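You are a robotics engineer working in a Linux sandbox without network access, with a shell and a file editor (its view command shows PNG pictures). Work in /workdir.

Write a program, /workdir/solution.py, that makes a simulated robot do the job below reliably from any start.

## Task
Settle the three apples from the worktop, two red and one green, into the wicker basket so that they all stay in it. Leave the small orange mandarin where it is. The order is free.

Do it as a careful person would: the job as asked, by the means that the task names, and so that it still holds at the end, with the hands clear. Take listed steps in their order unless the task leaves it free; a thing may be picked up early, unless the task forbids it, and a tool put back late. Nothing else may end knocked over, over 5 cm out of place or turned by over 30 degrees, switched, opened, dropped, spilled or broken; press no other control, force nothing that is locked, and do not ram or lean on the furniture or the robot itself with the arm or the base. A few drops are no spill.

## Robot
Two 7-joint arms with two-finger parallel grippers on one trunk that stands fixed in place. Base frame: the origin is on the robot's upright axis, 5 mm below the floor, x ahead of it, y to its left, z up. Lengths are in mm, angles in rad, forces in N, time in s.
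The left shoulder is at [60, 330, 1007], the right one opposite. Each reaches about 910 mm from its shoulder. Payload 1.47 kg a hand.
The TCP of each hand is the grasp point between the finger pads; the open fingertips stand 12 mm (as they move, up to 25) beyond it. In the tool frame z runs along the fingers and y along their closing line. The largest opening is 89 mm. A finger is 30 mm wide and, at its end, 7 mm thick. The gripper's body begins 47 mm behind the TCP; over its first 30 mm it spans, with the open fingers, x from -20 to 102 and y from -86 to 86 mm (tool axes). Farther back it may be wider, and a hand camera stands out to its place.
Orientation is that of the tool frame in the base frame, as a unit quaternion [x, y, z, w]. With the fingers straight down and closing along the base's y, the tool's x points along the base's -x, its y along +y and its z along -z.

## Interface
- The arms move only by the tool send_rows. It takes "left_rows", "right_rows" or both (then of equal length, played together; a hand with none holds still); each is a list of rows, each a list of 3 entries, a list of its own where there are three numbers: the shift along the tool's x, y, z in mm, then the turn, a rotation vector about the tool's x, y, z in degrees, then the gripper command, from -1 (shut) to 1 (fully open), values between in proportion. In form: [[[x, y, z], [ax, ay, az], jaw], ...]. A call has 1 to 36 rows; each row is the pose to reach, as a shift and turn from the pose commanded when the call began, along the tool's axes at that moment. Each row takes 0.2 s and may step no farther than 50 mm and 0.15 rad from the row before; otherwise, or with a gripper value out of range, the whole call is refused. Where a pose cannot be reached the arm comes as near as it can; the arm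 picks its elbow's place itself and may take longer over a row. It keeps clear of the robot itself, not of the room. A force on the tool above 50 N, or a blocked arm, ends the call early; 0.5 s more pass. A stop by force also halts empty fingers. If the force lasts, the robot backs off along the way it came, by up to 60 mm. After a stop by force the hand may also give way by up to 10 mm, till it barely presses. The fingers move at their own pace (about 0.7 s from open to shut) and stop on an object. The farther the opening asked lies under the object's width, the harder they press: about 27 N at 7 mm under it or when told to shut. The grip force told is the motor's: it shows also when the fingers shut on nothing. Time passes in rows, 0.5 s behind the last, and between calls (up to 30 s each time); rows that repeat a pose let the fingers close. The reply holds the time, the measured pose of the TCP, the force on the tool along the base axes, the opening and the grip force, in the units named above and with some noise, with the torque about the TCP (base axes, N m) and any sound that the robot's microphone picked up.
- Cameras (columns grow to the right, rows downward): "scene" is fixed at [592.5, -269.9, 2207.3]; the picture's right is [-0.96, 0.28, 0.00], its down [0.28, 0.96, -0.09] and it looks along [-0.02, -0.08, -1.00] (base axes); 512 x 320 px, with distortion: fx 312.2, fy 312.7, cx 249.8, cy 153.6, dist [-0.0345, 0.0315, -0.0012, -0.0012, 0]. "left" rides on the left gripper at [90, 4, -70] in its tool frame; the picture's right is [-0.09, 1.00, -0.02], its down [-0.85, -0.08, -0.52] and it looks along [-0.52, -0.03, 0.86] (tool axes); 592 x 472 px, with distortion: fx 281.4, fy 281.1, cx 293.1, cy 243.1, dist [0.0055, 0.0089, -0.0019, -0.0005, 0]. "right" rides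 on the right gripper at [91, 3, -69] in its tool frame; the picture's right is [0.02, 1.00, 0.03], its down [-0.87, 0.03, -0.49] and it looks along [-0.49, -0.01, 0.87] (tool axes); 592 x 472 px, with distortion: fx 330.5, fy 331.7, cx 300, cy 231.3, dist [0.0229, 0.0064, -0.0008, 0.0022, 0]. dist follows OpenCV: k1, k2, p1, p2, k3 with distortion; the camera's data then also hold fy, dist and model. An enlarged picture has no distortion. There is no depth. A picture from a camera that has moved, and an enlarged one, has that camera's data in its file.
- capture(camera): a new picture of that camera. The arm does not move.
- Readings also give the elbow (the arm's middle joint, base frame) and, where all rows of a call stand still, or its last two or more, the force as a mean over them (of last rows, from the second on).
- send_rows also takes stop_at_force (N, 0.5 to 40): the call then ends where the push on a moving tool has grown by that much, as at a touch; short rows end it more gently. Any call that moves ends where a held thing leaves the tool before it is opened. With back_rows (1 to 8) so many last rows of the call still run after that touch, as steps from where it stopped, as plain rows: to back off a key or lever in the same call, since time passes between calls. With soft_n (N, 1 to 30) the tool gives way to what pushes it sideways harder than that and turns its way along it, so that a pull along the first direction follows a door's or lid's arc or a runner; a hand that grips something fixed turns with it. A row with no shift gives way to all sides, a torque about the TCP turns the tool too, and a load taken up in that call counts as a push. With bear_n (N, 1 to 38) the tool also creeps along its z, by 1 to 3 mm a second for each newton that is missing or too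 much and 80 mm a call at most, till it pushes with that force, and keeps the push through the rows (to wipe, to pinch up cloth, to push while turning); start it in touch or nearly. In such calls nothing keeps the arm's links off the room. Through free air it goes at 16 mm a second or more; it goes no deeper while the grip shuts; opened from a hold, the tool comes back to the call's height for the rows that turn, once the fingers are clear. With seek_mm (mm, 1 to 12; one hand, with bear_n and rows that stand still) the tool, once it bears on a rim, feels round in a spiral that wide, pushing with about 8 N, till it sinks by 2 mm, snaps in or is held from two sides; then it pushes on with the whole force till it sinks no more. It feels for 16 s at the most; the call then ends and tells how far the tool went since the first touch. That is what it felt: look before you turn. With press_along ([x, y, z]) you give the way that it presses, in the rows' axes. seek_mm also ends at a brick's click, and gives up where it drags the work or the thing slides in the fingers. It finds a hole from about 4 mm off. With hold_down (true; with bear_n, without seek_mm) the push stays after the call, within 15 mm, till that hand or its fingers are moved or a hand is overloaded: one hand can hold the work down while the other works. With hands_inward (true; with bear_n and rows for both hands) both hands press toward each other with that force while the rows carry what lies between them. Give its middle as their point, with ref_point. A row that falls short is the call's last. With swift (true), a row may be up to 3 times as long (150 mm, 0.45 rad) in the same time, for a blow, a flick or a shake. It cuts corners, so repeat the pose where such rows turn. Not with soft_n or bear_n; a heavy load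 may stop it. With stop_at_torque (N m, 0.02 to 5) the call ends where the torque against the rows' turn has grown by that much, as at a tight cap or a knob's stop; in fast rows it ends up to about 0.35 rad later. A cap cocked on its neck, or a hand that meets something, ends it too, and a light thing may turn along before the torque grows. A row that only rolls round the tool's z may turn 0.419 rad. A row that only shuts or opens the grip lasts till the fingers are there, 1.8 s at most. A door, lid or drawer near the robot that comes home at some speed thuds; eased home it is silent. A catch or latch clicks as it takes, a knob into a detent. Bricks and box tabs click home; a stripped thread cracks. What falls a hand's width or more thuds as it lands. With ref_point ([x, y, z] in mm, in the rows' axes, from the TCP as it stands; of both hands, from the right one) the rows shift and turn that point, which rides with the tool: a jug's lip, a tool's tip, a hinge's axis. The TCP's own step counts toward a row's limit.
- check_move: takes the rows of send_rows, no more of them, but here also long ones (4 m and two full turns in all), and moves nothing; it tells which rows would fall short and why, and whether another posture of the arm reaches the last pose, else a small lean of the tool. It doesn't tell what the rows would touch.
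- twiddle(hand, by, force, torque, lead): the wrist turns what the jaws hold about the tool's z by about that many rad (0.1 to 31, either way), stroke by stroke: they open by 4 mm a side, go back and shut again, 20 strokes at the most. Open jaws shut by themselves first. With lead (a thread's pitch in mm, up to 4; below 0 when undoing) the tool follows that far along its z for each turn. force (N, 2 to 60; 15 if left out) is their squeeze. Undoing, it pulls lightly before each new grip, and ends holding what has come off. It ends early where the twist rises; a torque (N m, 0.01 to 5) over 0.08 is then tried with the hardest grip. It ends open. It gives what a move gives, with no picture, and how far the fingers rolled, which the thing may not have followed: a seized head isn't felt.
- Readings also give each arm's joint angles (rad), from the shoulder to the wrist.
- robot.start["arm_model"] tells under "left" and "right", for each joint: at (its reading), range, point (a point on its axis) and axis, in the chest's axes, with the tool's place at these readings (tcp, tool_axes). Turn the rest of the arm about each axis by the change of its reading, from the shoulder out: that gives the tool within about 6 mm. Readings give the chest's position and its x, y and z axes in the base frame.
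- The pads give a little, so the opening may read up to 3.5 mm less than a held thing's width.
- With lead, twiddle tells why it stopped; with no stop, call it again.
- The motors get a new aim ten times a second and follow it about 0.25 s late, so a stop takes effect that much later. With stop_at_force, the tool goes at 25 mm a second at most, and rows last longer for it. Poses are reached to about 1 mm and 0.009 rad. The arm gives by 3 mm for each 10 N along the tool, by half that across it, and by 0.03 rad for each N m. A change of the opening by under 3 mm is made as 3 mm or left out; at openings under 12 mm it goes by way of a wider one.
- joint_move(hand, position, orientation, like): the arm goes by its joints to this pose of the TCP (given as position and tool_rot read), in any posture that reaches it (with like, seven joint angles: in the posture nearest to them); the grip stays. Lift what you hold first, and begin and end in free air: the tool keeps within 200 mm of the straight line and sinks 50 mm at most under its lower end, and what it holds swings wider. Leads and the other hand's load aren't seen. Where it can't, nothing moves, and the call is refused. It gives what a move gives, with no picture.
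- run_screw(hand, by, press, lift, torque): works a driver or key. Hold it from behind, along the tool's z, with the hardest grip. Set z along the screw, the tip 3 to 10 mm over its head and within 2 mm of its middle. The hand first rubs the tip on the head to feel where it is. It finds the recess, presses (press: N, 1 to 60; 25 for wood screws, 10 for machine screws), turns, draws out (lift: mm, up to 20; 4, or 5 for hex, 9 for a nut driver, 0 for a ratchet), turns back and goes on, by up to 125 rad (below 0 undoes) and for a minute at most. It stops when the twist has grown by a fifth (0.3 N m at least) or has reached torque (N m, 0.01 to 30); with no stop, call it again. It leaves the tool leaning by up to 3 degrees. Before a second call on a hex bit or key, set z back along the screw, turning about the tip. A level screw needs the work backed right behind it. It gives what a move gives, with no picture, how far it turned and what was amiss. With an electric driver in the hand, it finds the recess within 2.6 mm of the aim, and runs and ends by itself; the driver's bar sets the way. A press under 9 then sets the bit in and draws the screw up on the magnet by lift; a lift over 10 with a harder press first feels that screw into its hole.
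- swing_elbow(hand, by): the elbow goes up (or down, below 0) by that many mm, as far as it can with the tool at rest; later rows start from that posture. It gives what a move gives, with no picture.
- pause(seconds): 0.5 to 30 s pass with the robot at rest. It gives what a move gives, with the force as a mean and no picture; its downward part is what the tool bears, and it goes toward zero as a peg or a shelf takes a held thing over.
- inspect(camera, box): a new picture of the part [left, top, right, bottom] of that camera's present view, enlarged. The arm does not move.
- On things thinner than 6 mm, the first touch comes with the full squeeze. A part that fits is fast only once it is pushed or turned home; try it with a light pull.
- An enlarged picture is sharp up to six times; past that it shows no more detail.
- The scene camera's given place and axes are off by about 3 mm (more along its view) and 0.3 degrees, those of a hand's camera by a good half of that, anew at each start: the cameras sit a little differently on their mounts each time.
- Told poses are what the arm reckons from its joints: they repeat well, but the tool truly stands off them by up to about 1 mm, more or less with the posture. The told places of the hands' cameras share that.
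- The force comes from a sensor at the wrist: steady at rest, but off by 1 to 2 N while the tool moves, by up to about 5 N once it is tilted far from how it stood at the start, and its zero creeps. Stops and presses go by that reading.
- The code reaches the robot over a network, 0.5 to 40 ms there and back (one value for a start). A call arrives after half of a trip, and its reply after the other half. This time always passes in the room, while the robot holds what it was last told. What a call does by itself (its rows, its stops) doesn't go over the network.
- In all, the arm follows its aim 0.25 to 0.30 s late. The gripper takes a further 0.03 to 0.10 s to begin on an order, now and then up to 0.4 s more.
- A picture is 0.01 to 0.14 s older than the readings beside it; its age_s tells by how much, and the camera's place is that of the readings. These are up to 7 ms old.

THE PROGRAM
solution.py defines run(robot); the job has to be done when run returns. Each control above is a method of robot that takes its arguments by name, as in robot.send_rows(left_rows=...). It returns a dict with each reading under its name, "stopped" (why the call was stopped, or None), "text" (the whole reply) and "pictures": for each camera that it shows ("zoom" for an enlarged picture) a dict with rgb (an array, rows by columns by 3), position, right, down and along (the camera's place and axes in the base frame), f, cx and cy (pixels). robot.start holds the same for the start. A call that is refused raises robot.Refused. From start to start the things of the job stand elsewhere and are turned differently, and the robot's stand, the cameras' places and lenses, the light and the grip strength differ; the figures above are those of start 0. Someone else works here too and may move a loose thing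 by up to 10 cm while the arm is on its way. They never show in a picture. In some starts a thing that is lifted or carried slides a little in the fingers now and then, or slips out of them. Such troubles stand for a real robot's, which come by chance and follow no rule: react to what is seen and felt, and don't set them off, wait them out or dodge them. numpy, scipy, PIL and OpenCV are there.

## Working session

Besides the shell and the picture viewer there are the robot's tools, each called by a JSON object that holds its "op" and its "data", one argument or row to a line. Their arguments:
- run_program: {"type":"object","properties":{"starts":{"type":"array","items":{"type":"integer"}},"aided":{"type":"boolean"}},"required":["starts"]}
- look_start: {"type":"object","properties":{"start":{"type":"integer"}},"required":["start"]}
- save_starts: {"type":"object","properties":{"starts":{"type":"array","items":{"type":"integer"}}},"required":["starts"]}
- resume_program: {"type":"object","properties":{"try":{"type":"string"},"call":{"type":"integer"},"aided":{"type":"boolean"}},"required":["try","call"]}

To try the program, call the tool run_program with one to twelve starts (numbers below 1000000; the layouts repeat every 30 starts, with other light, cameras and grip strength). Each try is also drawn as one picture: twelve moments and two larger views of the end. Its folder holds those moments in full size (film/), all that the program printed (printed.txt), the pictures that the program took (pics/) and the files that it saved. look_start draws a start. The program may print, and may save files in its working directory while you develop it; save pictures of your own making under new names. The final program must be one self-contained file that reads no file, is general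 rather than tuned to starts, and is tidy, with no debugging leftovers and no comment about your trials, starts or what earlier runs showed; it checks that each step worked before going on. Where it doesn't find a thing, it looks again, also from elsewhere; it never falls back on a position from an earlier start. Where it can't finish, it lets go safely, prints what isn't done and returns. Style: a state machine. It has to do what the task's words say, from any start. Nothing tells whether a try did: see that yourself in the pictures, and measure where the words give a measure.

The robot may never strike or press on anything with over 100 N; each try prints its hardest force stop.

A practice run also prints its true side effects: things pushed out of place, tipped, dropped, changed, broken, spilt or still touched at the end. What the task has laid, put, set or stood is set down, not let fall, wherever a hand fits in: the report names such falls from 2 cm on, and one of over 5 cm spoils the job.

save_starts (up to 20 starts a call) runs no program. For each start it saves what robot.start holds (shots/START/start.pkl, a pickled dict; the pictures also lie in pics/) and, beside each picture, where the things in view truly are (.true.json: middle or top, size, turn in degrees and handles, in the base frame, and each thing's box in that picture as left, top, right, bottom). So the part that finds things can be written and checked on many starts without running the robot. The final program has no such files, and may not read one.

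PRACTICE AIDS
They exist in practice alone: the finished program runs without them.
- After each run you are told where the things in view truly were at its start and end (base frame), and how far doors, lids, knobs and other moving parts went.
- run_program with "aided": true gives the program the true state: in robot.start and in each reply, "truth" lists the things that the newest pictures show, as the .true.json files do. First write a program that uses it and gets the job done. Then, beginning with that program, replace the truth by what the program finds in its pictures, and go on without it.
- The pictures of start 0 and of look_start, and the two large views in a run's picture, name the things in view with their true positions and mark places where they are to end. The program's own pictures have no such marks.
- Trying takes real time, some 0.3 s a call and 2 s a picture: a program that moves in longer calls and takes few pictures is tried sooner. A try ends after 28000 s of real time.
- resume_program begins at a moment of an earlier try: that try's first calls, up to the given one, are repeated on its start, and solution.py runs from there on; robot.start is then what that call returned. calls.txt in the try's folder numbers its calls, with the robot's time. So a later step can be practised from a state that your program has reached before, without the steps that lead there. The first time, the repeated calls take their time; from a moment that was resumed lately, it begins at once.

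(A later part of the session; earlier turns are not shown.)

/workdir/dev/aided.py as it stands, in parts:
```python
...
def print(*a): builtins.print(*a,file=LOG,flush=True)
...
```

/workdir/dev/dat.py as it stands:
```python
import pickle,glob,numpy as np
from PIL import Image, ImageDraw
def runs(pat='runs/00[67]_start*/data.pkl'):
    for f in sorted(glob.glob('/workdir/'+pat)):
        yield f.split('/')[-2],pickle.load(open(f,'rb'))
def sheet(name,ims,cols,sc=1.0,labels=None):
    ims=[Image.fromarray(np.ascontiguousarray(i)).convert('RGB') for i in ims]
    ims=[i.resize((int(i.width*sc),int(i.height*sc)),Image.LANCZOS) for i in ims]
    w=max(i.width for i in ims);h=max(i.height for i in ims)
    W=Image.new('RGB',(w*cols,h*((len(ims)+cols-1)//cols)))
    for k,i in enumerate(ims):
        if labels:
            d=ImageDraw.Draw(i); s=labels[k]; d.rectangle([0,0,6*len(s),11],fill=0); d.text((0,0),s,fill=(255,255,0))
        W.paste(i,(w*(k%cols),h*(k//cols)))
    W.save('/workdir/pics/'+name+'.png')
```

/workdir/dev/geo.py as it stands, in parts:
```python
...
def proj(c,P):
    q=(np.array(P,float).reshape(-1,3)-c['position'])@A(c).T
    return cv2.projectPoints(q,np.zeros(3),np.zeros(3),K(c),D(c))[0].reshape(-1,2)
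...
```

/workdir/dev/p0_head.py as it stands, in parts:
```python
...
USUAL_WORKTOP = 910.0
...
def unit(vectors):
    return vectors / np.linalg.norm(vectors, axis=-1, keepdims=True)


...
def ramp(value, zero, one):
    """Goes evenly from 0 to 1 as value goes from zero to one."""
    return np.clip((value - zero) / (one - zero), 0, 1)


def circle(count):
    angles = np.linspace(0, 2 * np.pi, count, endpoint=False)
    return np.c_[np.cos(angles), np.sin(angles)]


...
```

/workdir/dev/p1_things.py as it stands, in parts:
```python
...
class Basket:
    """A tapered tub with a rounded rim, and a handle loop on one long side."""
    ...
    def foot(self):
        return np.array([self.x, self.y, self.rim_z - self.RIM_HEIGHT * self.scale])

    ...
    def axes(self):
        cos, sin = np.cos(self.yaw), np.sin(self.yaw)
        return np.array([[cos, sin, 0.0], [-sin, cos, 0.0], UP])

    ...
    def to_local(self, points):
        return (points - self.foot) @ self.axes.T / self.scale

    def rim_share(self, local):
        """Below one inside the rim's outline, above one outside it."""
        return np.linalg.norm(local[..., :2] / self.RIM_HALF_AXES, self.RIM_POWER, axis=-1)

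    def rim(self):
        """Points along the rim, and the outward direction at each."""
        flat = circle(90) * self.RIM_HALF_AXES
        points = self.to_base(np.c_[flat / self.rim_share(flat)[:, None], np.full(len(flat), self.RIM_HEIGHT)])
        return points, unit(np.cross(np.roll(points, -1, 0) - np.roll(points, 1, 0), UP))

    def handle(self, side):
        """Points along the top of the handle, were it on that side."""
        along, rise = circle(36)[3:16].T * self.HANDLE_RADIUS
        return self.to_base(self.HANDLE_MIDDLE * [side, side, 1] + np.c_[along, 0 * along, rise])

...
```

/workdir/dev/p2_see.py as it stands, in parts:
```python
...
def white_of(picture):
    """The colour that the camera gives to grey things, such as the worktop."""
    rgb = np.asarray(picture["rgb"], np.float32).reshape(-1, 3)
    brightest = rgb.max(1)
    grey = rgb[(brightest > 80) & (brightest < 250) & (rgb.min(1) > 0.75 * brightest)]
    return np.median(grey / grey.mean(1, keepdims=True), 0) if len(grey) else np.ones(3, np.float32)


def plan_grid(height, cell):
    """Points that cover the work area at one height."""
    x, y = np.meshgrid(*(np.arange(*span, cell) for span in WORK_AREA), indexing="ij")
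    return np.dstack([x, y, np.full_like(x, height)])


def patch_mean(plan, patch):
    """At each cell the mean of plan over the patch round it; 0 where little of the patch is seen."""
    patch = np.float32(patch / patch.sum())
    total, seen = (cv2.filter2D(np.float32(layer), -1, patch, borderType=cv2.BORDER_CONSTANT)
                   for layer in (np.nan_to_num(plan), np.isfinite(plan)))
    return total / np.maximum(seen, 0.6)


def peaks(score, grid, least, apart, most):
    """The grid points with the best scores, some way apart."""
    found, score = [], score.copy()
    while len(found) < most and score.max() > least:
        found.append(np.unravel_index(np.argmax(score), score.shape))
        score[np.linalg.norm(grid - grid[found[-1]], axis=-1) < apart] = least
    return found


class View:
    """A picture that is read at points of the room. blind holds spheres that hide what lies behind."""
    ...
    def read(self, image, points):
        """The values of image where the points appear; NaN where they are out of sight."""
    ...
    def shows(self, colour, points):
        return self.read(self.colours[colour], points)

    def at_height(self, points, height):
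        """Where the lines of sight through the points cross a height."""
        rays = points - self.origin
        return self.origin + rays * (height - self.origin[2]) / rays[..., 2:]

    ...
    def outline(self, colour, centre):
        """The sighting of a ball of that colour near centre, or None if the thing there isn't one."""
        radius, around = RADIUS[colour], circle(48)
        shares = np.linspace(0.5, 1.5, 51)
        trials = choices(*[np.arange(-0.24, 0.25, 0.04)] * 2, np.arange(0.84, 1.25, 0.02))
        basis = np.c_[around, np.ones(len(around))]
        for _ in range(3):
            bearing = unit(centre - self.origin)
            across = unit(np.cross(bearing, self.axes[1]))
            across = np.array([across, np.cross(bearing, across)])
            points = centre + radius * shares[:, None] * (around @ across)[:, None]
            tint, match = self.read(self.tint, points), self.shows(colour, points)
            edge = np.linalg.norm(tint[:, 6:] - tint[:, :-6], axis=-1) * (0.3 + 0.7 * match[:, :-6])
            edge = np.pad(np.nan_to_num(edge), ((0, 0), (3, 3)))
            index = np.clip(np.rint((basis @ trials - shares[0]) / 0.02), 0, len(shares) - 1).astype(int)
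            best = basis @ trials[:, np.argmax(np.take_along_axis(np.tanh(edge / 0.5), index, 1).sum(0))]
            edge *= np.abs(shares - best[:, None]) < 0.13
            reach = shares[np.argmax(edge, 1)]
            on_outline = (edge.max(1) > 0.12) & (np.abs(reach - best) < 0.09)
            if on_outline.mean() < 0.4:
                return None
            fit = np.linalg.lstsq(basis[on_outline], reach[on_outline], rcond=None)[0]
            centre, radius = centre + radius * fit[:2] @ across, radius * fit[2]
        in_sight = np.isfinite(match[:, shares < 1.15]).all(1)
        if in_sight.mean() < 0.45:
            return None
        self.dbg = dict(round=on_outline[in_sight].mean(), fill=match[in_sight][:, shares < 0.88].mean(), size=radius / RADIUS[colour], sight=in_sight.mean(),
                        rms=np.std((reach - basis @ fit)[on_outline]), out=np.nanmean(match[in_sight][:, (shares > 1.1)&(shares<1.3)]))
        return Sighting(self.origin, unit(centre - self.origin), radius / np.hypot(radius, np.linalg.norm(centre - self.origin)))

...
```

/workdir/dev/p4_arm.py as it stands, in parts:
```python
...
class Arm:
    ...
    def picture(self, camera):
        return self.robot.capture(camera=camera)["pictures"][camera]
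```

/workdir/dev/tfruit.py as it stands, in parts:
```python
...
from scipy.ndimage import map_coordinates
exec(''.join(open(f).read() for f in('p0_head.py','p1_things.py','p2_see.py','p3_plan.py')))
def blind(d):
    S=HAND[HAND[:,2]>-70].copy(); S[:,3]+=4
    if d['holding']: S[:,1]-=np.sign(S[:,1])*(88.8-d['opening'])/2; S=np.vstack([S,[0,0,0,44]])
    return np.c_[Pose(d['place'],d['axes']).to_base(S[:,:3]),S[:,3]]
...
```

```bash
cd /workdir/dev && cat >> tfruit.py <<'E'
  DD=dict(runs())
  G=sorted([r for r in R if r[0] and r[4].colour!='orange'],key=lambda r:r[4].dbg['round'])[:16]+sorted([r for r in R if r[0] and r[4].colour!='orange'],key=lambda r:-np.linalg.norm(r[5]))[:16]+[r for r in R if r[0] and r[3]=='standoff' and r[4].colour=='red'][:16]
  import geo
  for r in G:
    c=DD[r[1]][r[2]]['pic']; c={k:(np.array(v,float) if isinstance(v,list) else v) for k,v in c.items()}; s=r[4].sightings[0]
    a=unit(np.cross(c['down'],s.bearing));b=np.cross(s.bearing,a); g=np.linspace(-1.6,1.6,200)*np.tan(np.arcsin(s.spread))
    uv=geo.proj(c,s.origin+s.bearing+g[None,:,None]*a+g[:,None,None]*b).reshape(200,200,2).astype(np.float32)
    im=cv2.remap(c['rgb'],uv,None,cv2.INTER_LINEAR)
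    for p in circle(30): cv2.circle(im,tuple(np.int32(np.rint(99.5+62.2*p))),1,(0,255,255),-1)
    t=unit(r[6]['centre']-s.origin); cv2.circle(im,(int(100+t@a/g[-1]*100),int(100+t@b/g[-1]*100)),2,(255,255,255),-1);cv2.circle(im,(100,100),2,(0,255,255),-1)
    ims.append(im);lab.append('%s %d %.2f %s'%(r[1][9:],r[2],r[4].dbg['round'],r[5].round().astype(int)))
  sheet('a',ims,8,1,lab)
E
python3 tfruit.py >/dev/null
```

```text
(no output)
```

View /workdir/pics/a.png

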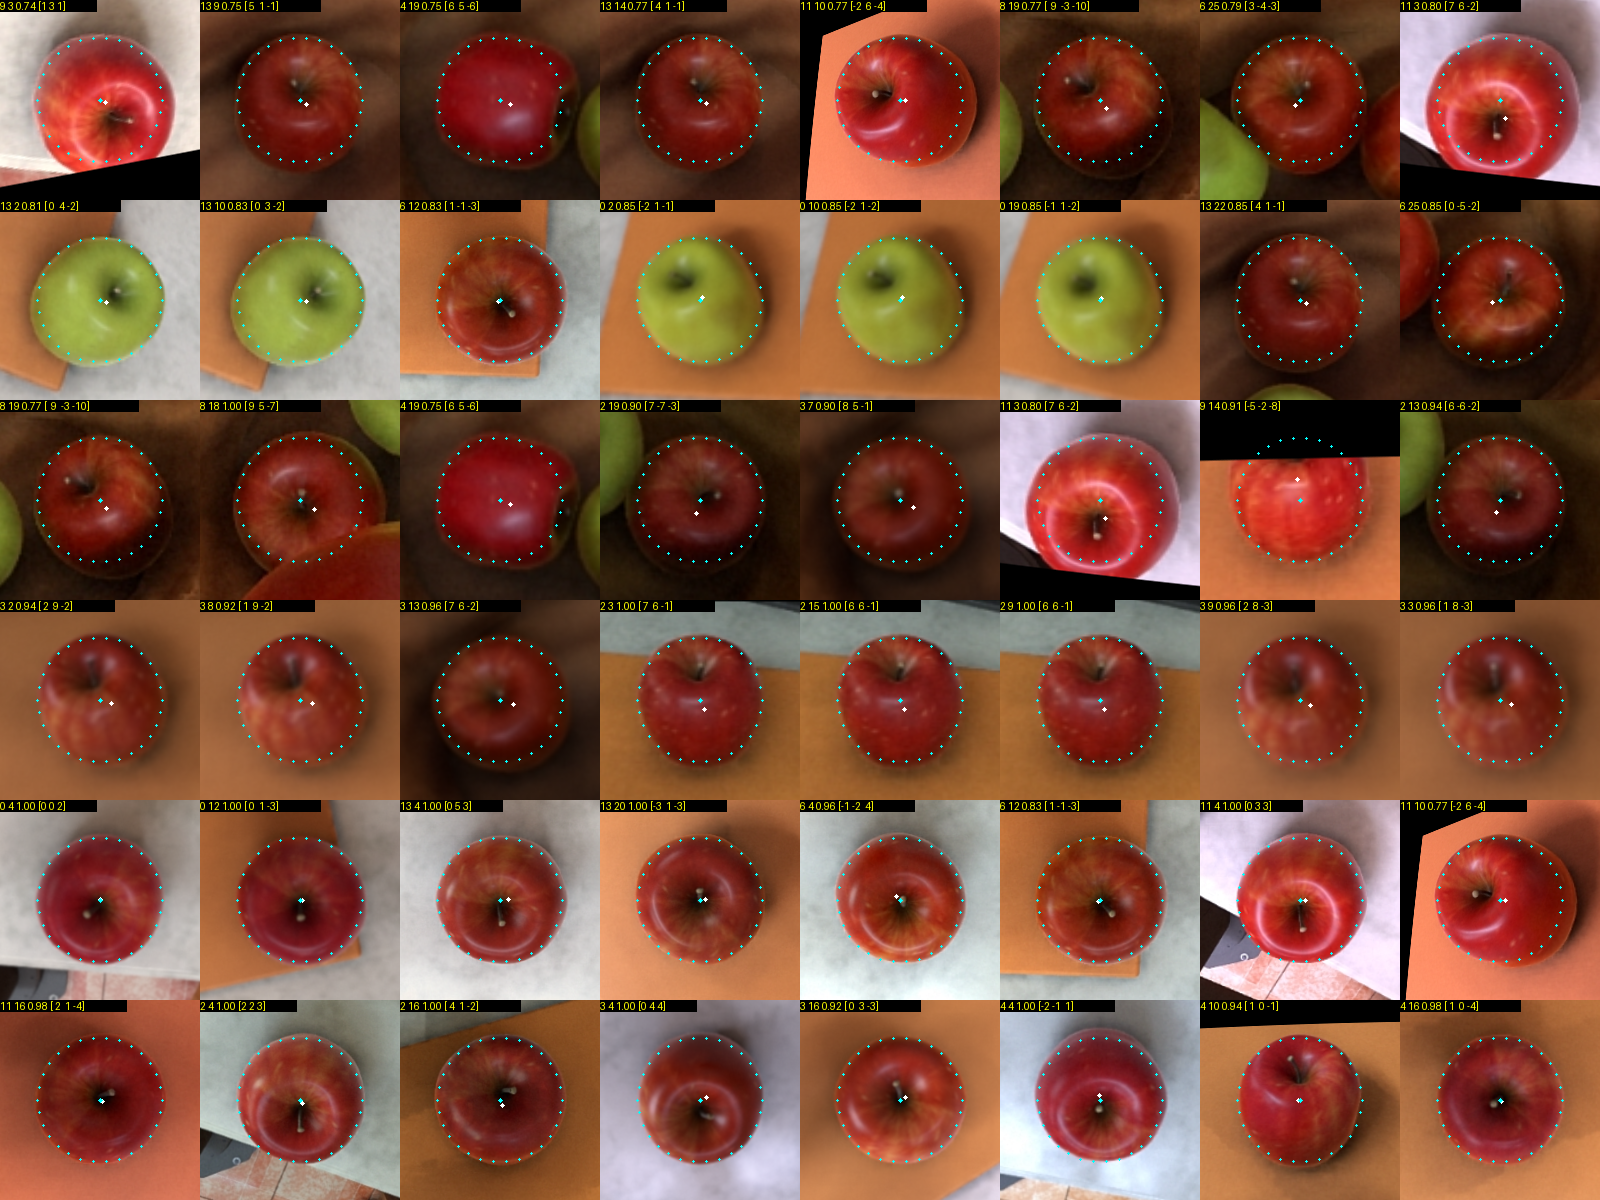

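```bash
cd /workdir/dev && python3 - <<'E'
s=open('p2_see.py').read()
s=s.replace("""            edge = np.linalg.norm(tint[:, 6:] - tint[:, :-6], axis=-1) * (0.3 + 0.7 * match[:, :-6])
            edge = np.pad(np.nan_to_num(edge), ((0, 0), (3, 3)))
""","""            inside, outside = either_side(match, 10)
            edge = np.linalg.norm(np.subtract(*either_side(np.dstack([tint, 0.5 * match]), 4)), axis=-1)
            edge = np.nan_to_num(edge * (0.2 + 0.8 * inside) * (1 - 0.8 * outside))
""").replace("shares = np.linspace(0.5, 1.5, 51)","shares = np.arange(0.4, 1.7, 0.02)")
s=s.replace('''def peaks(''','''def either_side(profiles, width):
    """Along each profile, the means over width samples before and after each sample."""
    sums = np.concatenate([np.repeat(profiles[:, :1], width, 1), profiles, np.repeat(profiles[:, -1:], width, 1)], 1)
    means = np.lib.stride_tricks.sliding_window_view(sums, width, axis=1).mean(-1)
    return means[:, :-width - 1], means[:, width + 1:]


def peaks(''')
open('p2_see.py','w').write(s)
E
python3 tfruit.py | cut -c1-190 | head -64
```

```text
MISS 006_start13 3 survey mandarin [426. -64. 925.] 0.58
MISS 006_start13 11 survey mandarin [426. -64. 925.] 0.58
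MISS 006_start13 19 survey mandarin [426. -64. 925.] 0.58
MISS 006_start13 27 survey mandarin [426. -64. 925.] 0.58
MISS 006_start6 11 survey mandarin [488.  11. 928.] 0.58
MISS 006_start6 19 survey mandarin [488.  11. 928.] 0.58
MISS 006_start6 27 survey mandarin [488.  11. 928.] 0.58
MISS 007_start9 8 survey apple [ 707. -501.  952.] 0.67
MISS 007_start9 14 survey apple [ 707. -501.  952.] 0.67
MISS 007_start9 20 survey apple [ 707. -502.  952.] 0.67
0.14275026321411133
red 140
    round [0.729 0.766 0.854 0.979 1.    1.    1.   ]
    fill [0.852 0.892 0.913 0.976 1.    1.    1.   ]
    size [0.883 0.949 0.974 1.035 1.078 1.103 1.145]
    sight [0.521 0.542 0.888 1.    1.    1.    1.   ]
    rms [0.011 0.013 0.017 0.031 0.041 0.044 0.046]
    out [0.    0.    0.    0.036 0.223 0.328 0.391]
    score [0.531 0.573 0.709 0.901 0.975 0.989 0.995]
   R/size [29.6 34.5 35.7 37.3 38.7]
    survey [-0.2  2.5 -0.5] [2.3 2.9 2.5] [5.7 8.3 5. ]
    standoff [0.  1.  0.7] [1.4 1.7 2.7] [3.3 4.7 4.5]
    held [ 2.1  0.2 -0.7] [2.7 3.3 1.9] [9.9 5.6 6.9]
    verify [ 2.3 -0.  -1.1] [2.5 3.1 1.7] [7.7 6.6 8.2]
green 70
    round [0.812 0.812 0.871 1.    1.    1.    1.   ]
    fill [0.961 0.964 0.972 0.994 0.999 1.    1.   ]
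    size [0.903 0.916 0.974 1.05  1.084 1.124 1.141]
    sight [0.562 0.604 0.75  1.    1.    1.    1.   ]
    rms [0.008 0.011 0.016 0.029 0.041 0.043 0.043]
    out [0.    0.    0.    0.    0.002 0.019 0.031]
    score [0.775 0.783 0.939 0.988 0.999 1.    1.   ]
   R/size [32.7 34.  36.1 37.5 38.1]
    survey [ 0.5  1.7 -2.2] [1.5 2.3 1.1] [2.9 6.  5.5]
    standoff [-0.2  1.6 -1.9] [1.6 2.1 2.1] [2.7 5.4 3.9]
    held [ 1.9  0.9 -1.5] [2.4 2.4 1.3] [5.9 4.  3.1]
    verify [ 3.2  0.7 -1.9] [3.1 1.8 1.5] [6.3 3.7 4.2]
orange 54
    round [0.854 0.854 0.875 1.    1.    1.    1.   ]
    fill [0.953 0.957 0.968 0.983 0.999 1.    1.   ]
    size [0.982 0.983 0.994 1.019 1.058 1.079 1.081]
    sight [0.479 0.542 0.688 1.    1.    1.    1.   ]
    rms [0.008 0.009 0.011 0.016 0.021 0.025 0.028]
    out [0.    0.    0.    0.    0.002 0.008 0.01 ]
    score [0.894 0.953 0.962 0.975 0.995 0.998 0.998]
   R/size [34.  34.6 35.1 35.6 35.9]
    survey [ 0.7 -0.4  4.3] [1.6 3.1 0.4] [3.6 6.5 5.2]
    standoff [ 3.  -3.6  4.2] [2.4 1.8 1.1] [5.4 5.4 5.3]
FALSE ('007_start4', 20, 'survey') orange [502. 121. 932.] {'round': 1.0, 'fill': 1.0, 'size': 1.0, 'sight': 1.0, 'rms': 0.02, 'out': 0.0, 'score': 0.96}
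FALSE ('007_start4', 2, 'survey') orange [501. 121. 932.] {'round': 1.0, 'fill': 1.0, 'size': 1.0, 'sight': 1.0, 'rms': 0.02, 'out': 0.0, 'score': 0.96}
FALSE ('007_start4', 14, 'survey') orange [502. 121. 932.] {'round': 1.0, 'fill': 1.0, 'size': 1.0, 'sight': 1.0, 'rms': 0.02, 'out': 0.0, 'score': 0.96}
FALSE ('007_start4', 8, 'survey') orange [502. 121. 932.] {'round': 1.0, 'fill': 1.0, 'size': 1.0, 'sight': 1.0, 'rms': 0.02, 'out': 0.0, 'score': 0.96}
FALSE ('007_start11', 8, 'survey') red [541. 131. 933.] {'round': 0.6, 'fill': 0.94, 'size': 0.85, 'sight': 1.0, 'rms': 0.05, 'out': 0.18, 'score': 0.77}
FALSE ('007_start11', 14, 'survey') red [541. 130. 933.] {'round': 0.58, 'fill': 0.93, 'size': 0.86, 'sight': 1.0, 'rms': 0.05, 'out': 0.19, 'score': 0.78}
FALSE ('007_start11', 2, 'survey') red [541. 131. 932.] {'round': 0.58, 'fill': 0.93, 'size': 0.84, 'sight': 1.0, 'rms': 0.05, 'out': 0.19, 'score': 0.75}
FALSE ('007_start11', 21, 'survey') red [543. 131. 932.] {'round': 0.56, 'fill': 0.94, 'size': 0.85, 'sight': 1.0, 'rms': 0.05, 'out': 0.21, 'score': 0.82}
FALSE ('007_start11', 20, 'survey') red [540. 130. 933.] {'round': 0.56, 'fill': 0.94, 'size': 0.86, 'sight': 1.0, 'rms': 0.05, 'out': 0.19, 'score': 0.78}
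FALSE ('007_start11', 15, 'survey') red [546. 133. 933.] {'round': 0.54, 'fill': 0.94, 'size': 0.85, 'sight': 1.0, 'rms': 0.04, 'out': 0.2, 'score': 0.82}
FALSE ('006_start0', 3, 'survey') orange [558.  50. 936.] {'round': 0.48, 'fill': 1.0, 'size': 0.76, 'sight': 1.0, 'rms': 0.04, 'out': 0.44, 'score': 0.75}
FALSE ('007_start8', 3, 'survey') orange [833. -21. 932.] {'round': 0.48, 'fill': 1.0, 'size': 0.82, 'sight': 1.0, 'rms': 0.04, 'out': 0.44, 'score': 0.69}
FALSE ('007_start8', 15, 'survey') orange [833. -21. 933.] {'round': 0.48, 'fill': 1.0, 'size': 0.83, 'sight': 1.0, 'rms': 0.04, 'out': 0.43, 'score': 0.7}
FALSE ('007_start11', 3, 'survey') red [546. 134. 932.] {'round': 0.54, 'fill': 0.93, 'size': 0.83, 'sight': 1.0, 'rms': 0.05, 'out': 0.2, 'score': 0.77}
FALSE ('007_start11', 9, 'survey') red [544. 133. 932.] {'round': 0.5, 'fill': 0.96, 'size': 0.85, 'sight': 1.0, 'rms': 0.04, 'out': 0.19, 'score': 0.82}
FALSE ('006_start0', 2, 'survey') orange [558.  48. 937.] {'round': 0.46, 'fill': 1.0, 'size': 0.79, 'sight': 1.0, 'rms': 0.04, 'out': 0.44, 'score': 0.79}
```

View /workdir/pics/a.png

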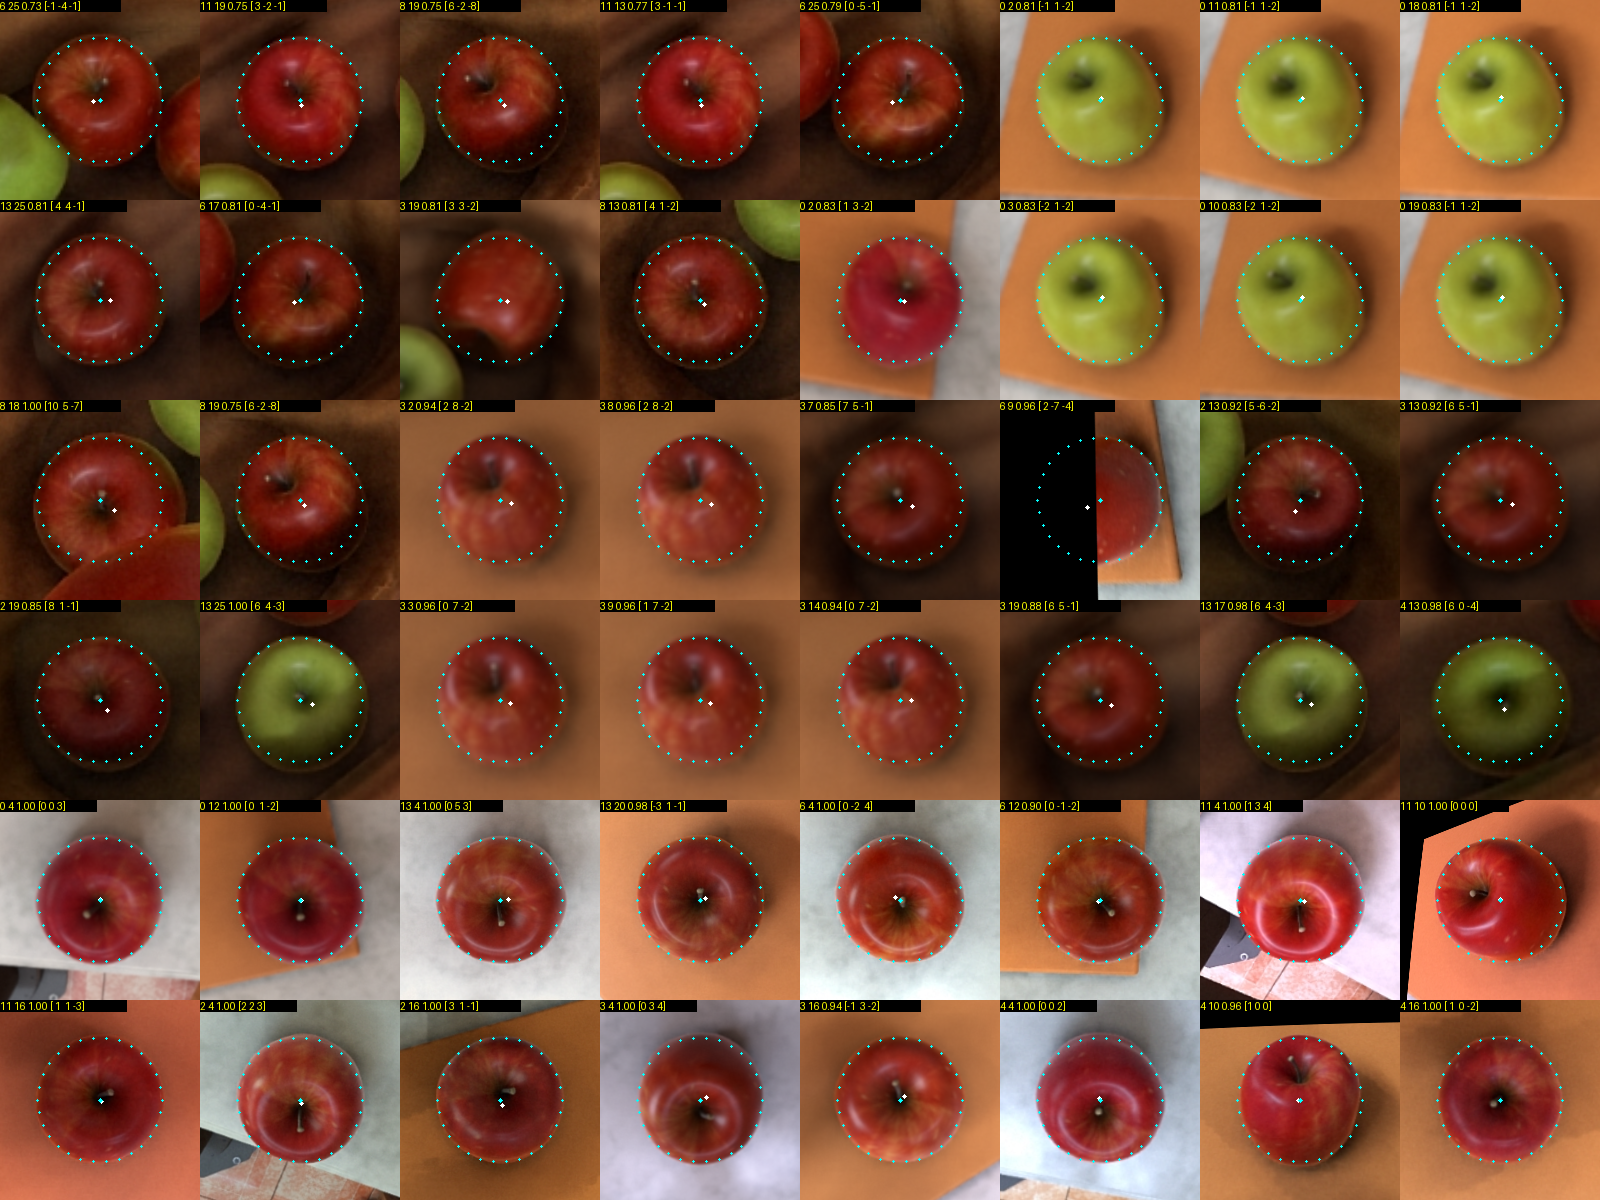

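```bash
cd /workdir/dev && python3 - <<'E'
s=open('p2_see.py').read()
s=s.rstrip()+'''

    def rim_edge(self, basket, reach):
        """Points where the brown inside ends near the basket's rim, and the number of places looked at."""
        points, outward = basket.rim()
        offsets = np.arange(-reach - 10, reach + 6, 0.5)
        points = points[:, None] + offsets[:, None] * outward[:, None]
        brown = self.shows("brown", points)
        step = either_side(brown, 16)[0] * (1 - either_side(brown, 5)[1]) * either_side(brown, 4)[0]
        in_sight = np.isfinite(brown).all(1)
        step, points = step[in_sight], points[in_sight]
        best = np.argmax(step - 0.2 * np.abs(offsets) / reach, 1)
        return points[np.arange(len(best)), best][step.max(1) > 0.45], in_sight.sum()

    def basket_guesses(self, worktop):
        """Baskets that roughly fit the brown patches in the picture."""
        rim_z, yaws = worktop + Basket.RIM_HEIGHT, np.radians(range(0, 180, 12))
        grid = plan_grid(rim_z, 10)
        plan = self.shows("brown", grid)
        cells = np.dstack([*np.mgrid[-220:221:10, -220:221:10], np.zeros((45, 45))])
        shares = [shape.rim_share(cells @ shape.axes.T) for shape in (Basket(0, 0, yaw, 0) for yaw in yaws)]
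        scores = np.array([patch_mean(plan, share < 1) - patch_mean(plan, (share > 1) & (share < 1.25)) for share in shares])
        return [Basket(*grid[peak][:2], yaws[scores.argmax(0)[peak]], rim_z)
                for peak in peaks(scores.max(0), grid, 0.3, 120, 3)]


def fit_basket(views, basket, measured=False):
    """The basket near the given one that fits the rim in the views, or None.

    A measured basket keeps its size and height.
    """
    free = 3 if measured else 5
    names = ("x", "y", "yaw", "rim_z", "scale")[:free]

    def misfit(values):
        trial = replace(basket, **dict(zip(names, values)))
        local = trial.to_local(np.vstack([view.at_height(edge, trial.rim_z) for view, edge in zip(views, edges)]))
        return np.r_[(1 - 1 / trial.rim_share(local)) * np.linalg.norm(local[:, :2], axis=1),
                     (trial.scale - 1) * 30, (trial.foot[2] - USUAL_WORKTOP) / 15]

    for reach in (30, 20, 10, 8):
        edges, looked_at = zip(*(view.rim_edge(basket, reach) for view in views))
        if sum(map(len, edges)) < 12:
            return None
        fit = least_squares(misfit, [getattr(basket, name) for name in names], loss="cauchy",
                            f_scale=reach / 5, x_scale=(1, 1, 0.01, 1, 0.01)[:free])
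        basket = replace(basket, **dict(zip(names, fit.x)))
    on_rim = (np.abs(fit.fun[:-2]) < 3).sum()
    basket.dbg=(on_rim,sum(looked_at))
    return basket


'''
open('p2_see.py','w').write(s)
E
cat > tbask.py <<'E'
from tfruit import *
def bask(T):
    b=[t for t in T if t['name']=='wicker basket'][0];sc=b['size'][0]/335;yw=np.radians(b['yaw']);z=b['foot_top_z'][0]
    return Basket(b['centre'][0]-6*np.sin(yw),b['centre'][1]+6*np.cos(yw),yw,z+143*sc,sc,(1,))
def err(b,T):
    if b is None: return None
    return '%s loc %s yaw %.1f rim %.1f sc %.3f %s'%((b.foot-T.foot).round(1),T.to_local(b.foot)[:2].round(1),(np.degrees(b.yaw-T.yaw)+90)%180-90,b.rim_z-T.rim_z,b.scale-T.scale,np.array(getattr(b,'dbg',0)))
if __name__=='__main__':
  for n,D in runs():
    w=white_of(D[0]['pic']); T=bask(D[0]['truth']); V=[View(d['pic'],w,blind(d)) for d in D[:2]]
    t0=time.time(); G=V[0].basket_guesses(910); b=fit_basket(V,G[0]); print(n,len(G),err(G[0],T),'\n   two',err(b,T),'\n   one',err(fit_basket(V[:1],G[0]),T),round(time.time()-t0,2))
    print('   handle',round(np.cos(b.yaw-T.yaw)),[[np.round([np.nansum(v.shows('beige',b.handle(s))),np.isfinite(v.shows('beige',b.handle(s))).sum()],1).tolist() for v in V] for s in(1,-1)])
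    for d in D:
        if d['tag'] in('held','entry'):
            v=View(d['pic'],w,blind(d)); print('     ',d['tag'],err(fit_basket([v],b,True),bask(d['truth'])),[np.linalg.norm(g.foot-T.foot).round() for g in v.basket_guesses(b.foot[2])])
    for d in D[2:4]:
        v=View(d['pic'],w,blind(d)); print('      survey',[err(fit_basket([v],g),T) for g in v.basket_guesses(910)])
E
python3 tbask.py
```

```text
006_start0 3 [-3.1  3.8 -5. ] loc [4.2 2.5] yaw -2.0 rim -5.9 sc -0.006 0 
   two [-1.2  1.8  4.7] loc [2.  0.9] yaw 0.5 rim 4.3 sc -0.003 [164 168] 
   one [-0.5  1.1  1.4] loc [1.2 0.3] yaw 0.8 rim 2.5 sc 0.007 [75 78] 0.1
   handle 1 [[[7.0, 7.0], [7.0, 7.0]], [[1.4, 13.0], [0.0, 12.0]]]
      held [-1.9  2.   4.7] loc [2.3 1.6] yaw 1.6 rim 4.3 sc -0.003 [59 60] [np.float64(7.0), np.float64(117.0), np.float64(119.0)]
      entry None [np.float64(38.0), np.float64(126.0), np.float64(153.0)]
      held [-1.5  2.2  4.7] loc [2.3 1.1] yaw 1.4 rim 4.3 sc -0.003 [58 59] [np.float64(7.0), np.float64(117.0), np.float64(119.0)]
      entry None [np.float64(87.0)]
      held [-1.7  2.5  4.7] loc [2.7 1.3] yaw 1.6 rim 4.3 sc -0.003 [59 60] [np.float64(7.0), np.float64(117.0), np.float64(120.0)]
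      entry None [np.float64(36.0), np.float64(100.0)]
      survey ['[ 24.6 554.1  12.8] loc [ 542.  -100.9] yaw -87.1 rim 16.2 sc 0.024 [19 38]', '[-71.2 535.2   8.2] loc [536.7  -3.9] yaw -88.0 rim 10.9 sc 0.019 [17 56]']
      survey ['[ -8.7 538.1 -16.6] loc [530.9 -65.8] yaw 2.1 rim -21.3 sc -0.033 [28 90]']
006_start13 2 [-4.  10.7  8. ] loc [-10.7  -3.4] yaw 3.0 rim 5.4 sc -0.018 0 
   two [ 2.   3.7 -3.4] loc [-3.5  2.2] yaw -0.3 rim -2.1 sc 0.009 [140 155] 
   one [1.3 5.  8.2] loc [-4.8  1.6] yaw -0.0 rim 5.7 sc -0.017 [61 66] 0.09
   handle -1 [[[0.1, 5.0], [0.0, 1.0]], [[12.9, 13.0], [13.0, 13.0]]]
      held [ 2.2  3.2 -3.4] loc [-3.   2.3] yaw -0.4 rim -2.1 sc 0.009 [50 51] [np.float64(7.0), np.float64(122.0), np.float64(127.0)]
      entry None [np.float64(39.0), np.float64(141.0), np.float64(96.0)]
      held [ 2.9  3.5 -3.4] loc [-3.2  3. ] yaw -0.1 rim -2.1 sc 0.009 [48 49] [np.float64(7.0), np.float64(122.0), np.float64(127.0)]
      entry None [np.float64(38.0), np.float64(128.0), np.float64(158.0)]
      held [ 3.1  3.4 -3.4] loc [-3.2  3.2] yaw 0.1 rim -2.1 sc 0.009 [49 51] [np.float64(7.0), np.float64(122.0), np.float64(127.0)]
      entry None [np.float64(54.0), np.float64(68.0)]
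      survey ['[ 64.6 602.1  16.4] loc [-587.4   94.4] yaw -88.5 rim 16.1 sc -0.002 [24 41]', None, '[ 25.2 451.2  14.9] loc [-441.3   47.9] yaw 13.2 rim 14.3 sc -0.004 [10 33]']
      survey ['[ 25.  603.6  -8. ] loc [-590.9   55.6] yaw 0.5 rim -15.8 sc -0.055 [29 83]']
006_start6 2 [-0.   0.2  5. ] loc [ 0.2 -0. ] yaw 4.0 rim 5.0 sc 0.000 0 
   two [-1.4 -1.7  4. ] loc [-1.6  1.5] yaw 0.7 rim 4.1 sc 0.000 [154 158] 
   one [-1.9 -1.1  4.8] loc [-1.1  2. ] yaw 1.1 rim 4.7 sc -0.001 [67 68] 0.09
   handle 1 [[[3.0, 3.0], [3.0, 3.0]], [[0.0, 13.0], [0.0, 13.0]]]
      held [-1.3 -1.9  4. ] loc [-1.8  1.4] yaw 1.6 rim 4.1 sc 0.000 [55 56] [np.float64(4.0), np.float64(121.0), np.float64(121.0)]
      entry [-2.4 -1.4  4. ] loc [-1.3  2.5] yaw 3.5 rim 4.1 sc 0.000 [15 15] [np.float64(15.0), np.float64(130.0)]
      held [-1.9 -1.4  4. ] loc [-1.4  1.9] yaw 2.0 rim 4.1 sc 0.000 [56 57] [np.float64(4.0), np.float64(121.0), np.float64(122.0)]
      entry None [np.float64(4.0), np.float64(121.0), np.float64(124.0)]
      held [-1.7 -3.   4. ] loc [-2.9  1.8] yaw 1.7 rim 4.1 sc 0.000 [56 56] [np.float64(4.0), np.float64(121.0), np.float64(121.0)]
      entry [-1.6 -9.3  4. ] loc [-9.3  1.9] yaw 0.2 rim 4.1 sc 0.000 [16 16] [np.float64(78.0), np.float64(86.0), np.float64(50.0)]
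      survey [None, None, None]
      survey ['[-65.2 475.3 -12.8] loc [477.3  48.6] yaw -11.2 rim -19.5 sc -0.047 [41 90]']
007_start11 1 [-7.   1.1  8. ] loc [-1. -7.] yaw 7.0 rim 6.7 sc -0.009 0 
   two [-1.   1.1  5.8] loc [-1. -1.] yaw 1.0 rim 3.7 sc -0.014 [162 173] 
   one [-0.8  0.9  5.7] loc [-0.9 -0.8] yaw 1.1 rim 3.7 sc -0.014 [82 85] 0.09
   handle -1 [[[1.0, 13.0], [0.0, 13.0]], [[13.0, 13.0], [12.0, 12.0]]]
      held [-0.7  1.3  5.8] loc [-1.3 -0.7] yaw 1.4 rim 3.7 sc -0.014 [64 64] [np.float64(7.0), np.float64(121.0), np.float64(121.0)]
      held [-0.8  1.2  5.8] loc [-1.1 -0.9] yaw 1.6 rim 3.7 sc -0.014 [63 64] [np.float64(7.0), np.float64(121.0), np.float64(120.0)]
      held [-0.8  1.3  5.8] loc [-1.3 -0.8] yaw 1.5 rim 3.7 sc -0.014 [65 66] [np.float64(7.0), np.float64(121.0), np.float64(120.0)]
      survey ['[ 95.9 569.9  13.8] loc [-566.4   85.2] yaw -82.5 rim 14.2 sc 0.003 [25 45]', '[ -5.9 557.6  13.9] loc [-552.4  -15.5] yaw -83.3 rim 14.3 sc 0.003 [26 63]']
      survey ['[ 66.6 532.8  -2.7] loc [-529.1   56.8] yaw 7.5 rim -7.4 sc -0.032 [38 85]']
007_start2 3 [-2.8  1.7  2. ] loc [-0.8 -3.1] yaw -2.0 rim 1.1 sc -0.006 0 
   two [-1.2  2.3 12.5] loc [-1.9 -1.7] yaw -0.4 rim 11.3 sc -0.008 [118 133] 
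   one [-0.2  1.   7.5] loc [-0.9 -0.4] yaw 0.0 rim 8.3 sc 0.005 [59 63] 0.1
   handle -1 [[[0.0, 0.0], [0.0, 1.0]], [[12.9, 13.0], [12.2, 13.0]]]
      held [-0.2 -0.9 12.5] loc [0.9 0.1] yaw 1.2 rim 11.3 sc -0.008 [22 29] [np.float64(13.0), np.float64(121.0), np.float64(123.0)]
      held [ 0.4 -1.  12.5] loc [0.8 0.6] yaw 0.6 rim 11.3 sc -0.008 [24 30] [np.float64(13.0), np.float64(121.0), np.float64(124.0)]
      held [-0.1 -0.6 12.5] loc [0.6 0.1] yaw 1.3 rim 11.3 sc -0.008 [21 29] [np.float64(13.0), np.float64(121.0), np.float64(124.0)]
      survey [None, None]
      survey ['[ 42.3 611.6   3.6] loc [-596.  -127.2] yaw -61.1 rim 3.3 sc -0.002 [31 58]', '[-78.  582.2   3.9] loc [-535.  -234.1] yaw -61.3 rim 3.6 sc -0.002 [23 78]']
007_start3 2 [-2.   6.5 -5. ] loc [-6.5 -2.6] yaw -1.0 rim -2.0 sc 0.021 0 
   two [2.1 4.1 0.4] loc [-4.3  1.7] yaw 0.3 rim 2.5 sc 0.015 [159 174] 
   one [ 3.2  3.1 -3.3] loc [-3.4  3. ] yaw 0.5 rim 0.2 sc 0.024 [83 84] 0.09
   handle -1 [[[0.0, 13.0], [0.0, 13.0]], [[10.3, 13.0], [12.3, 13.0]]]
      held [2.6 3.9 0.4] loc [-4.2  2.3] yaw 0.7 rim 2.5 sc 0.015 [64 66] [np.float64(7.0), np.float64(116.0), np.float64(125.0)]
      held [1.5 4.1 0.4] loc [-4.3  1. ] yaw 1.6 rim 2.5 sc 0.015 [64 67] [np.float64(7.0), np.float64(114.0), np.float64(118.0)]
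      held [1.3 4.4 0.4] loc [-4.6  0.8] yaw 1.6 rim 2.5 sc 0.015 [62 68] [np.float64(7.0), np.float64(114.0), np.float64(124.0)]
      survey ['[-10.1 557.9   0.8] loc [-566.8  -60. ] yaw -70.7 rim 5.5 sc 0.033 [21 41]', '[-166.3  523.4    4.7] loc [-517.8 -215.8] yaw -78.1 rim 10.5 sc 0.040 [ 9 60]', None]
      survey ['[-35.1 508.1 -12.1] loc [-513.8  -80.9] yaw 20.1 rim -11.4 sc 0.005 [36 90]']
007_start4 3 [ 1.  -7.5  4. ] loc [7.2 0.3] yaw 1.0 rim -2.8 sc -0.048 0 
   two [-0.  -0.3  1.2] loc [ 0.3 -0. ] yaw 0.8 rim 1.8 sc 0.004 [163 172] 
   one [-2.4  2.6 14.2] loc [-2.7 -2.1] yaw 1.0 rim 10.2 sc -0.028 [78 82] 0.09
   handle -1 [[[0.1, 5.0], [0.0, 13.0]], [[13.0, 13.0], [13.0, 13.0]]]
      held [ 0.5 -0.7  1.2] loc [0.7 0.4] yaw 1.4 rim 1.8 sc 0.004 [64 64] [np.float64(21.0), np.float64(100.0), np.float64(141.0)]
      held [ 0.1 -0.1  1.2] loc [0.1 0.1] yaw 1.5 rim 1.8 sc 0.004 [63 63] [np.float64(21.0), np.float64(100.0), np.float64(141.0)]
      held [-0.  -0.4  1.2] loc [ 0.4 -0. ] yaw 1.6 rim 1.8 sc 0.004 [63 63] [np.float64(21.0), np.float64(100.0), np.float64(141.0)]
      survey ['[-103.8  584.7    1.3] loc [-564.5  -50.1] yaw 42.6 rim -6.4 sc -0.054 [10 42]', None]
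      survey ['[-29.8 602.9 -11. ] loc [-575.7   21.8] yaw 0.0 rim -23.0 sc -0.084 [37 90]']
007_start8 2 [-8.   5.4  0. ] loc [-6.4 -7.6] yaw 0.0 rim 4.7 sc 0.033 0 
   two [-0.1  2.2  0.1] loc [-2.3  0.1] yaw 0.2 rim 1.3 sc 0.008 [162 171] 
   one [ 0.8  1.  -5.4] loc [-0.9  1. ] yaw 0.2 rim -2.4 sc 0.021 [79 82] 0.09
   handle -1 [[[1.2, 8.0], [0.0, 13.0]], [[13.0, 13.0], [12.9, 13.0]]]
      held [0.6 1.9 0.1] loc [-1.9  0.8] yaw 0.7 rim 1.3 sc 0.008 [53 53] [np.float64(10.0), np.float64(113.0), np.float64(121.0)]
      held [0.9 1.3 0.1] loc [-1.3  1. ] yaw 0.5 rim 1.3 sc 0.008 [55 55] [np.float64(10.0), np.float64(117.0), np.float64(115.0)]
      held [0.2 1.5 0.1] loc [-1.5  0.3] yaw 1.1 rim 1.3 sc 0.008 [54 54] [np.float64(10.0), np.float64(113.0), np.float64(125.0)]
      survey ['[-47.  602.6 134.5] loc [-624.7   16.8] yaw -26.4 rim 140.0 sc 0.039 [12 24]', None, '[-155.3  481.7   15.1] loc [-512.1 -107.7] yaw -54.9 rim 23.7 sc 0.060 [ 8 59]']
      survey ['[-16.  504.7 -14.5] loc [-520.7   38.1] yaw -12.8 rim -14.7 sc -0.001 [31 82]']
007_start9 1 [-5.7 -3.  -4. ] loc [ 1.  -6.5] yaw -1.0 rim 0.3 sc 0.030 0 
   two [-3.2  1.   3.8] loc [-2.  -2.7] yaw 0.6 rim 3.6 sc -0.002 [156 175] 
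   one [-1.7 -0.5 -6.7] loc [-0.1 -1.8] yaw 0.6 rim -3.3 sc 0.024 [83 86] 0.09
   handle -1 [[[2.0, 13.0], [0.0, 13.0]], [[13.0, 13.0], [13.0, 13.0]]]
      held [-3.1  1.2  3.8] loc [-2.2 -2.7] yaw 1.2 rim 3.6 sc -0.002 [63 64] [np.float64(10.0), np.float64(111.0)]
      held [-3.2  1.3  3.8] loc [-2.3 -2.6] yaw 1.1 rim 3.6 sc -0.002 [62 63] [np.float64(10.0), np.float64(112.0), np.float64(189.0)]
      held [-2.3  0.9  3.8] loc [-1.6 -1.9] yaw 0.7 rim 3.6 sc -0.002 [64 64] [np.float64(10.0), np.float64(112.0), np.float64(199.0)]
      survey ['[-44.5 451.4   9.9] loc [-454.8  108.1] yaw 70.5 rim 17.8 sc 0.056 [24 43]', '[-199.2  480.3  -17.6] loc [-534.9  -32.9] yaw -89.9 rim -24.7 sc -0.050 [14 90]']
      survey ['[-83.2 432.3 -11.6] loc [-449.3   64. ] yaw -20.3 rim -9.7 sc 0.013 [37 86]']
```

```bash
cd /workdir/dev && cat > t2.py <<'E'
from tbask import *
ims=[];lab=[]
for n,D in runs():
    w=white_of(D[0]['pic']); T=bask(D[0]['truth'])
    for d in [D[0],D[6]]:
        v=View(d['pic'],w,blind(d)); P,O=T.rim()
        t=np.linspace(0,89,360); P=np.stack([np.interp(t,range(90),P[:,k]) for k in range(3)],1);O=np.stack([np.interp(t,range(90),O[:,k]) for k in range(3)],1)
        pts=P[None]+np.arange(25,-25,-0.5)[:,None,None]*O[None]
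        rgb=np.float32(d['pic']['rgb']/w)
        a=np.nan_to_num(v.read(rgb,pts)); 
        hsv=cv2.cvtColor(np.float32(a),cv2.COLOR_RGB2HSV);h=(hsv[...,0]+90)%360-90
        m=np.dstack([ramp(h,-45,-35)*ramp(h,14,6)*ramp(hsv[...,1],0.25,0.4),np.nan_to_num(v.shows('brown',pts)),0*h])*255
        im=np.hstack([np.clip(a*1.3,0,255),m]).astype(np.uint8); im[50,::6]=(0,255,255)
        ims.append(im);lab.append(n[4:])
sheet('a',ims,2,1.1,lab)
E
python3 t2.py
```

```text
(no output)
```

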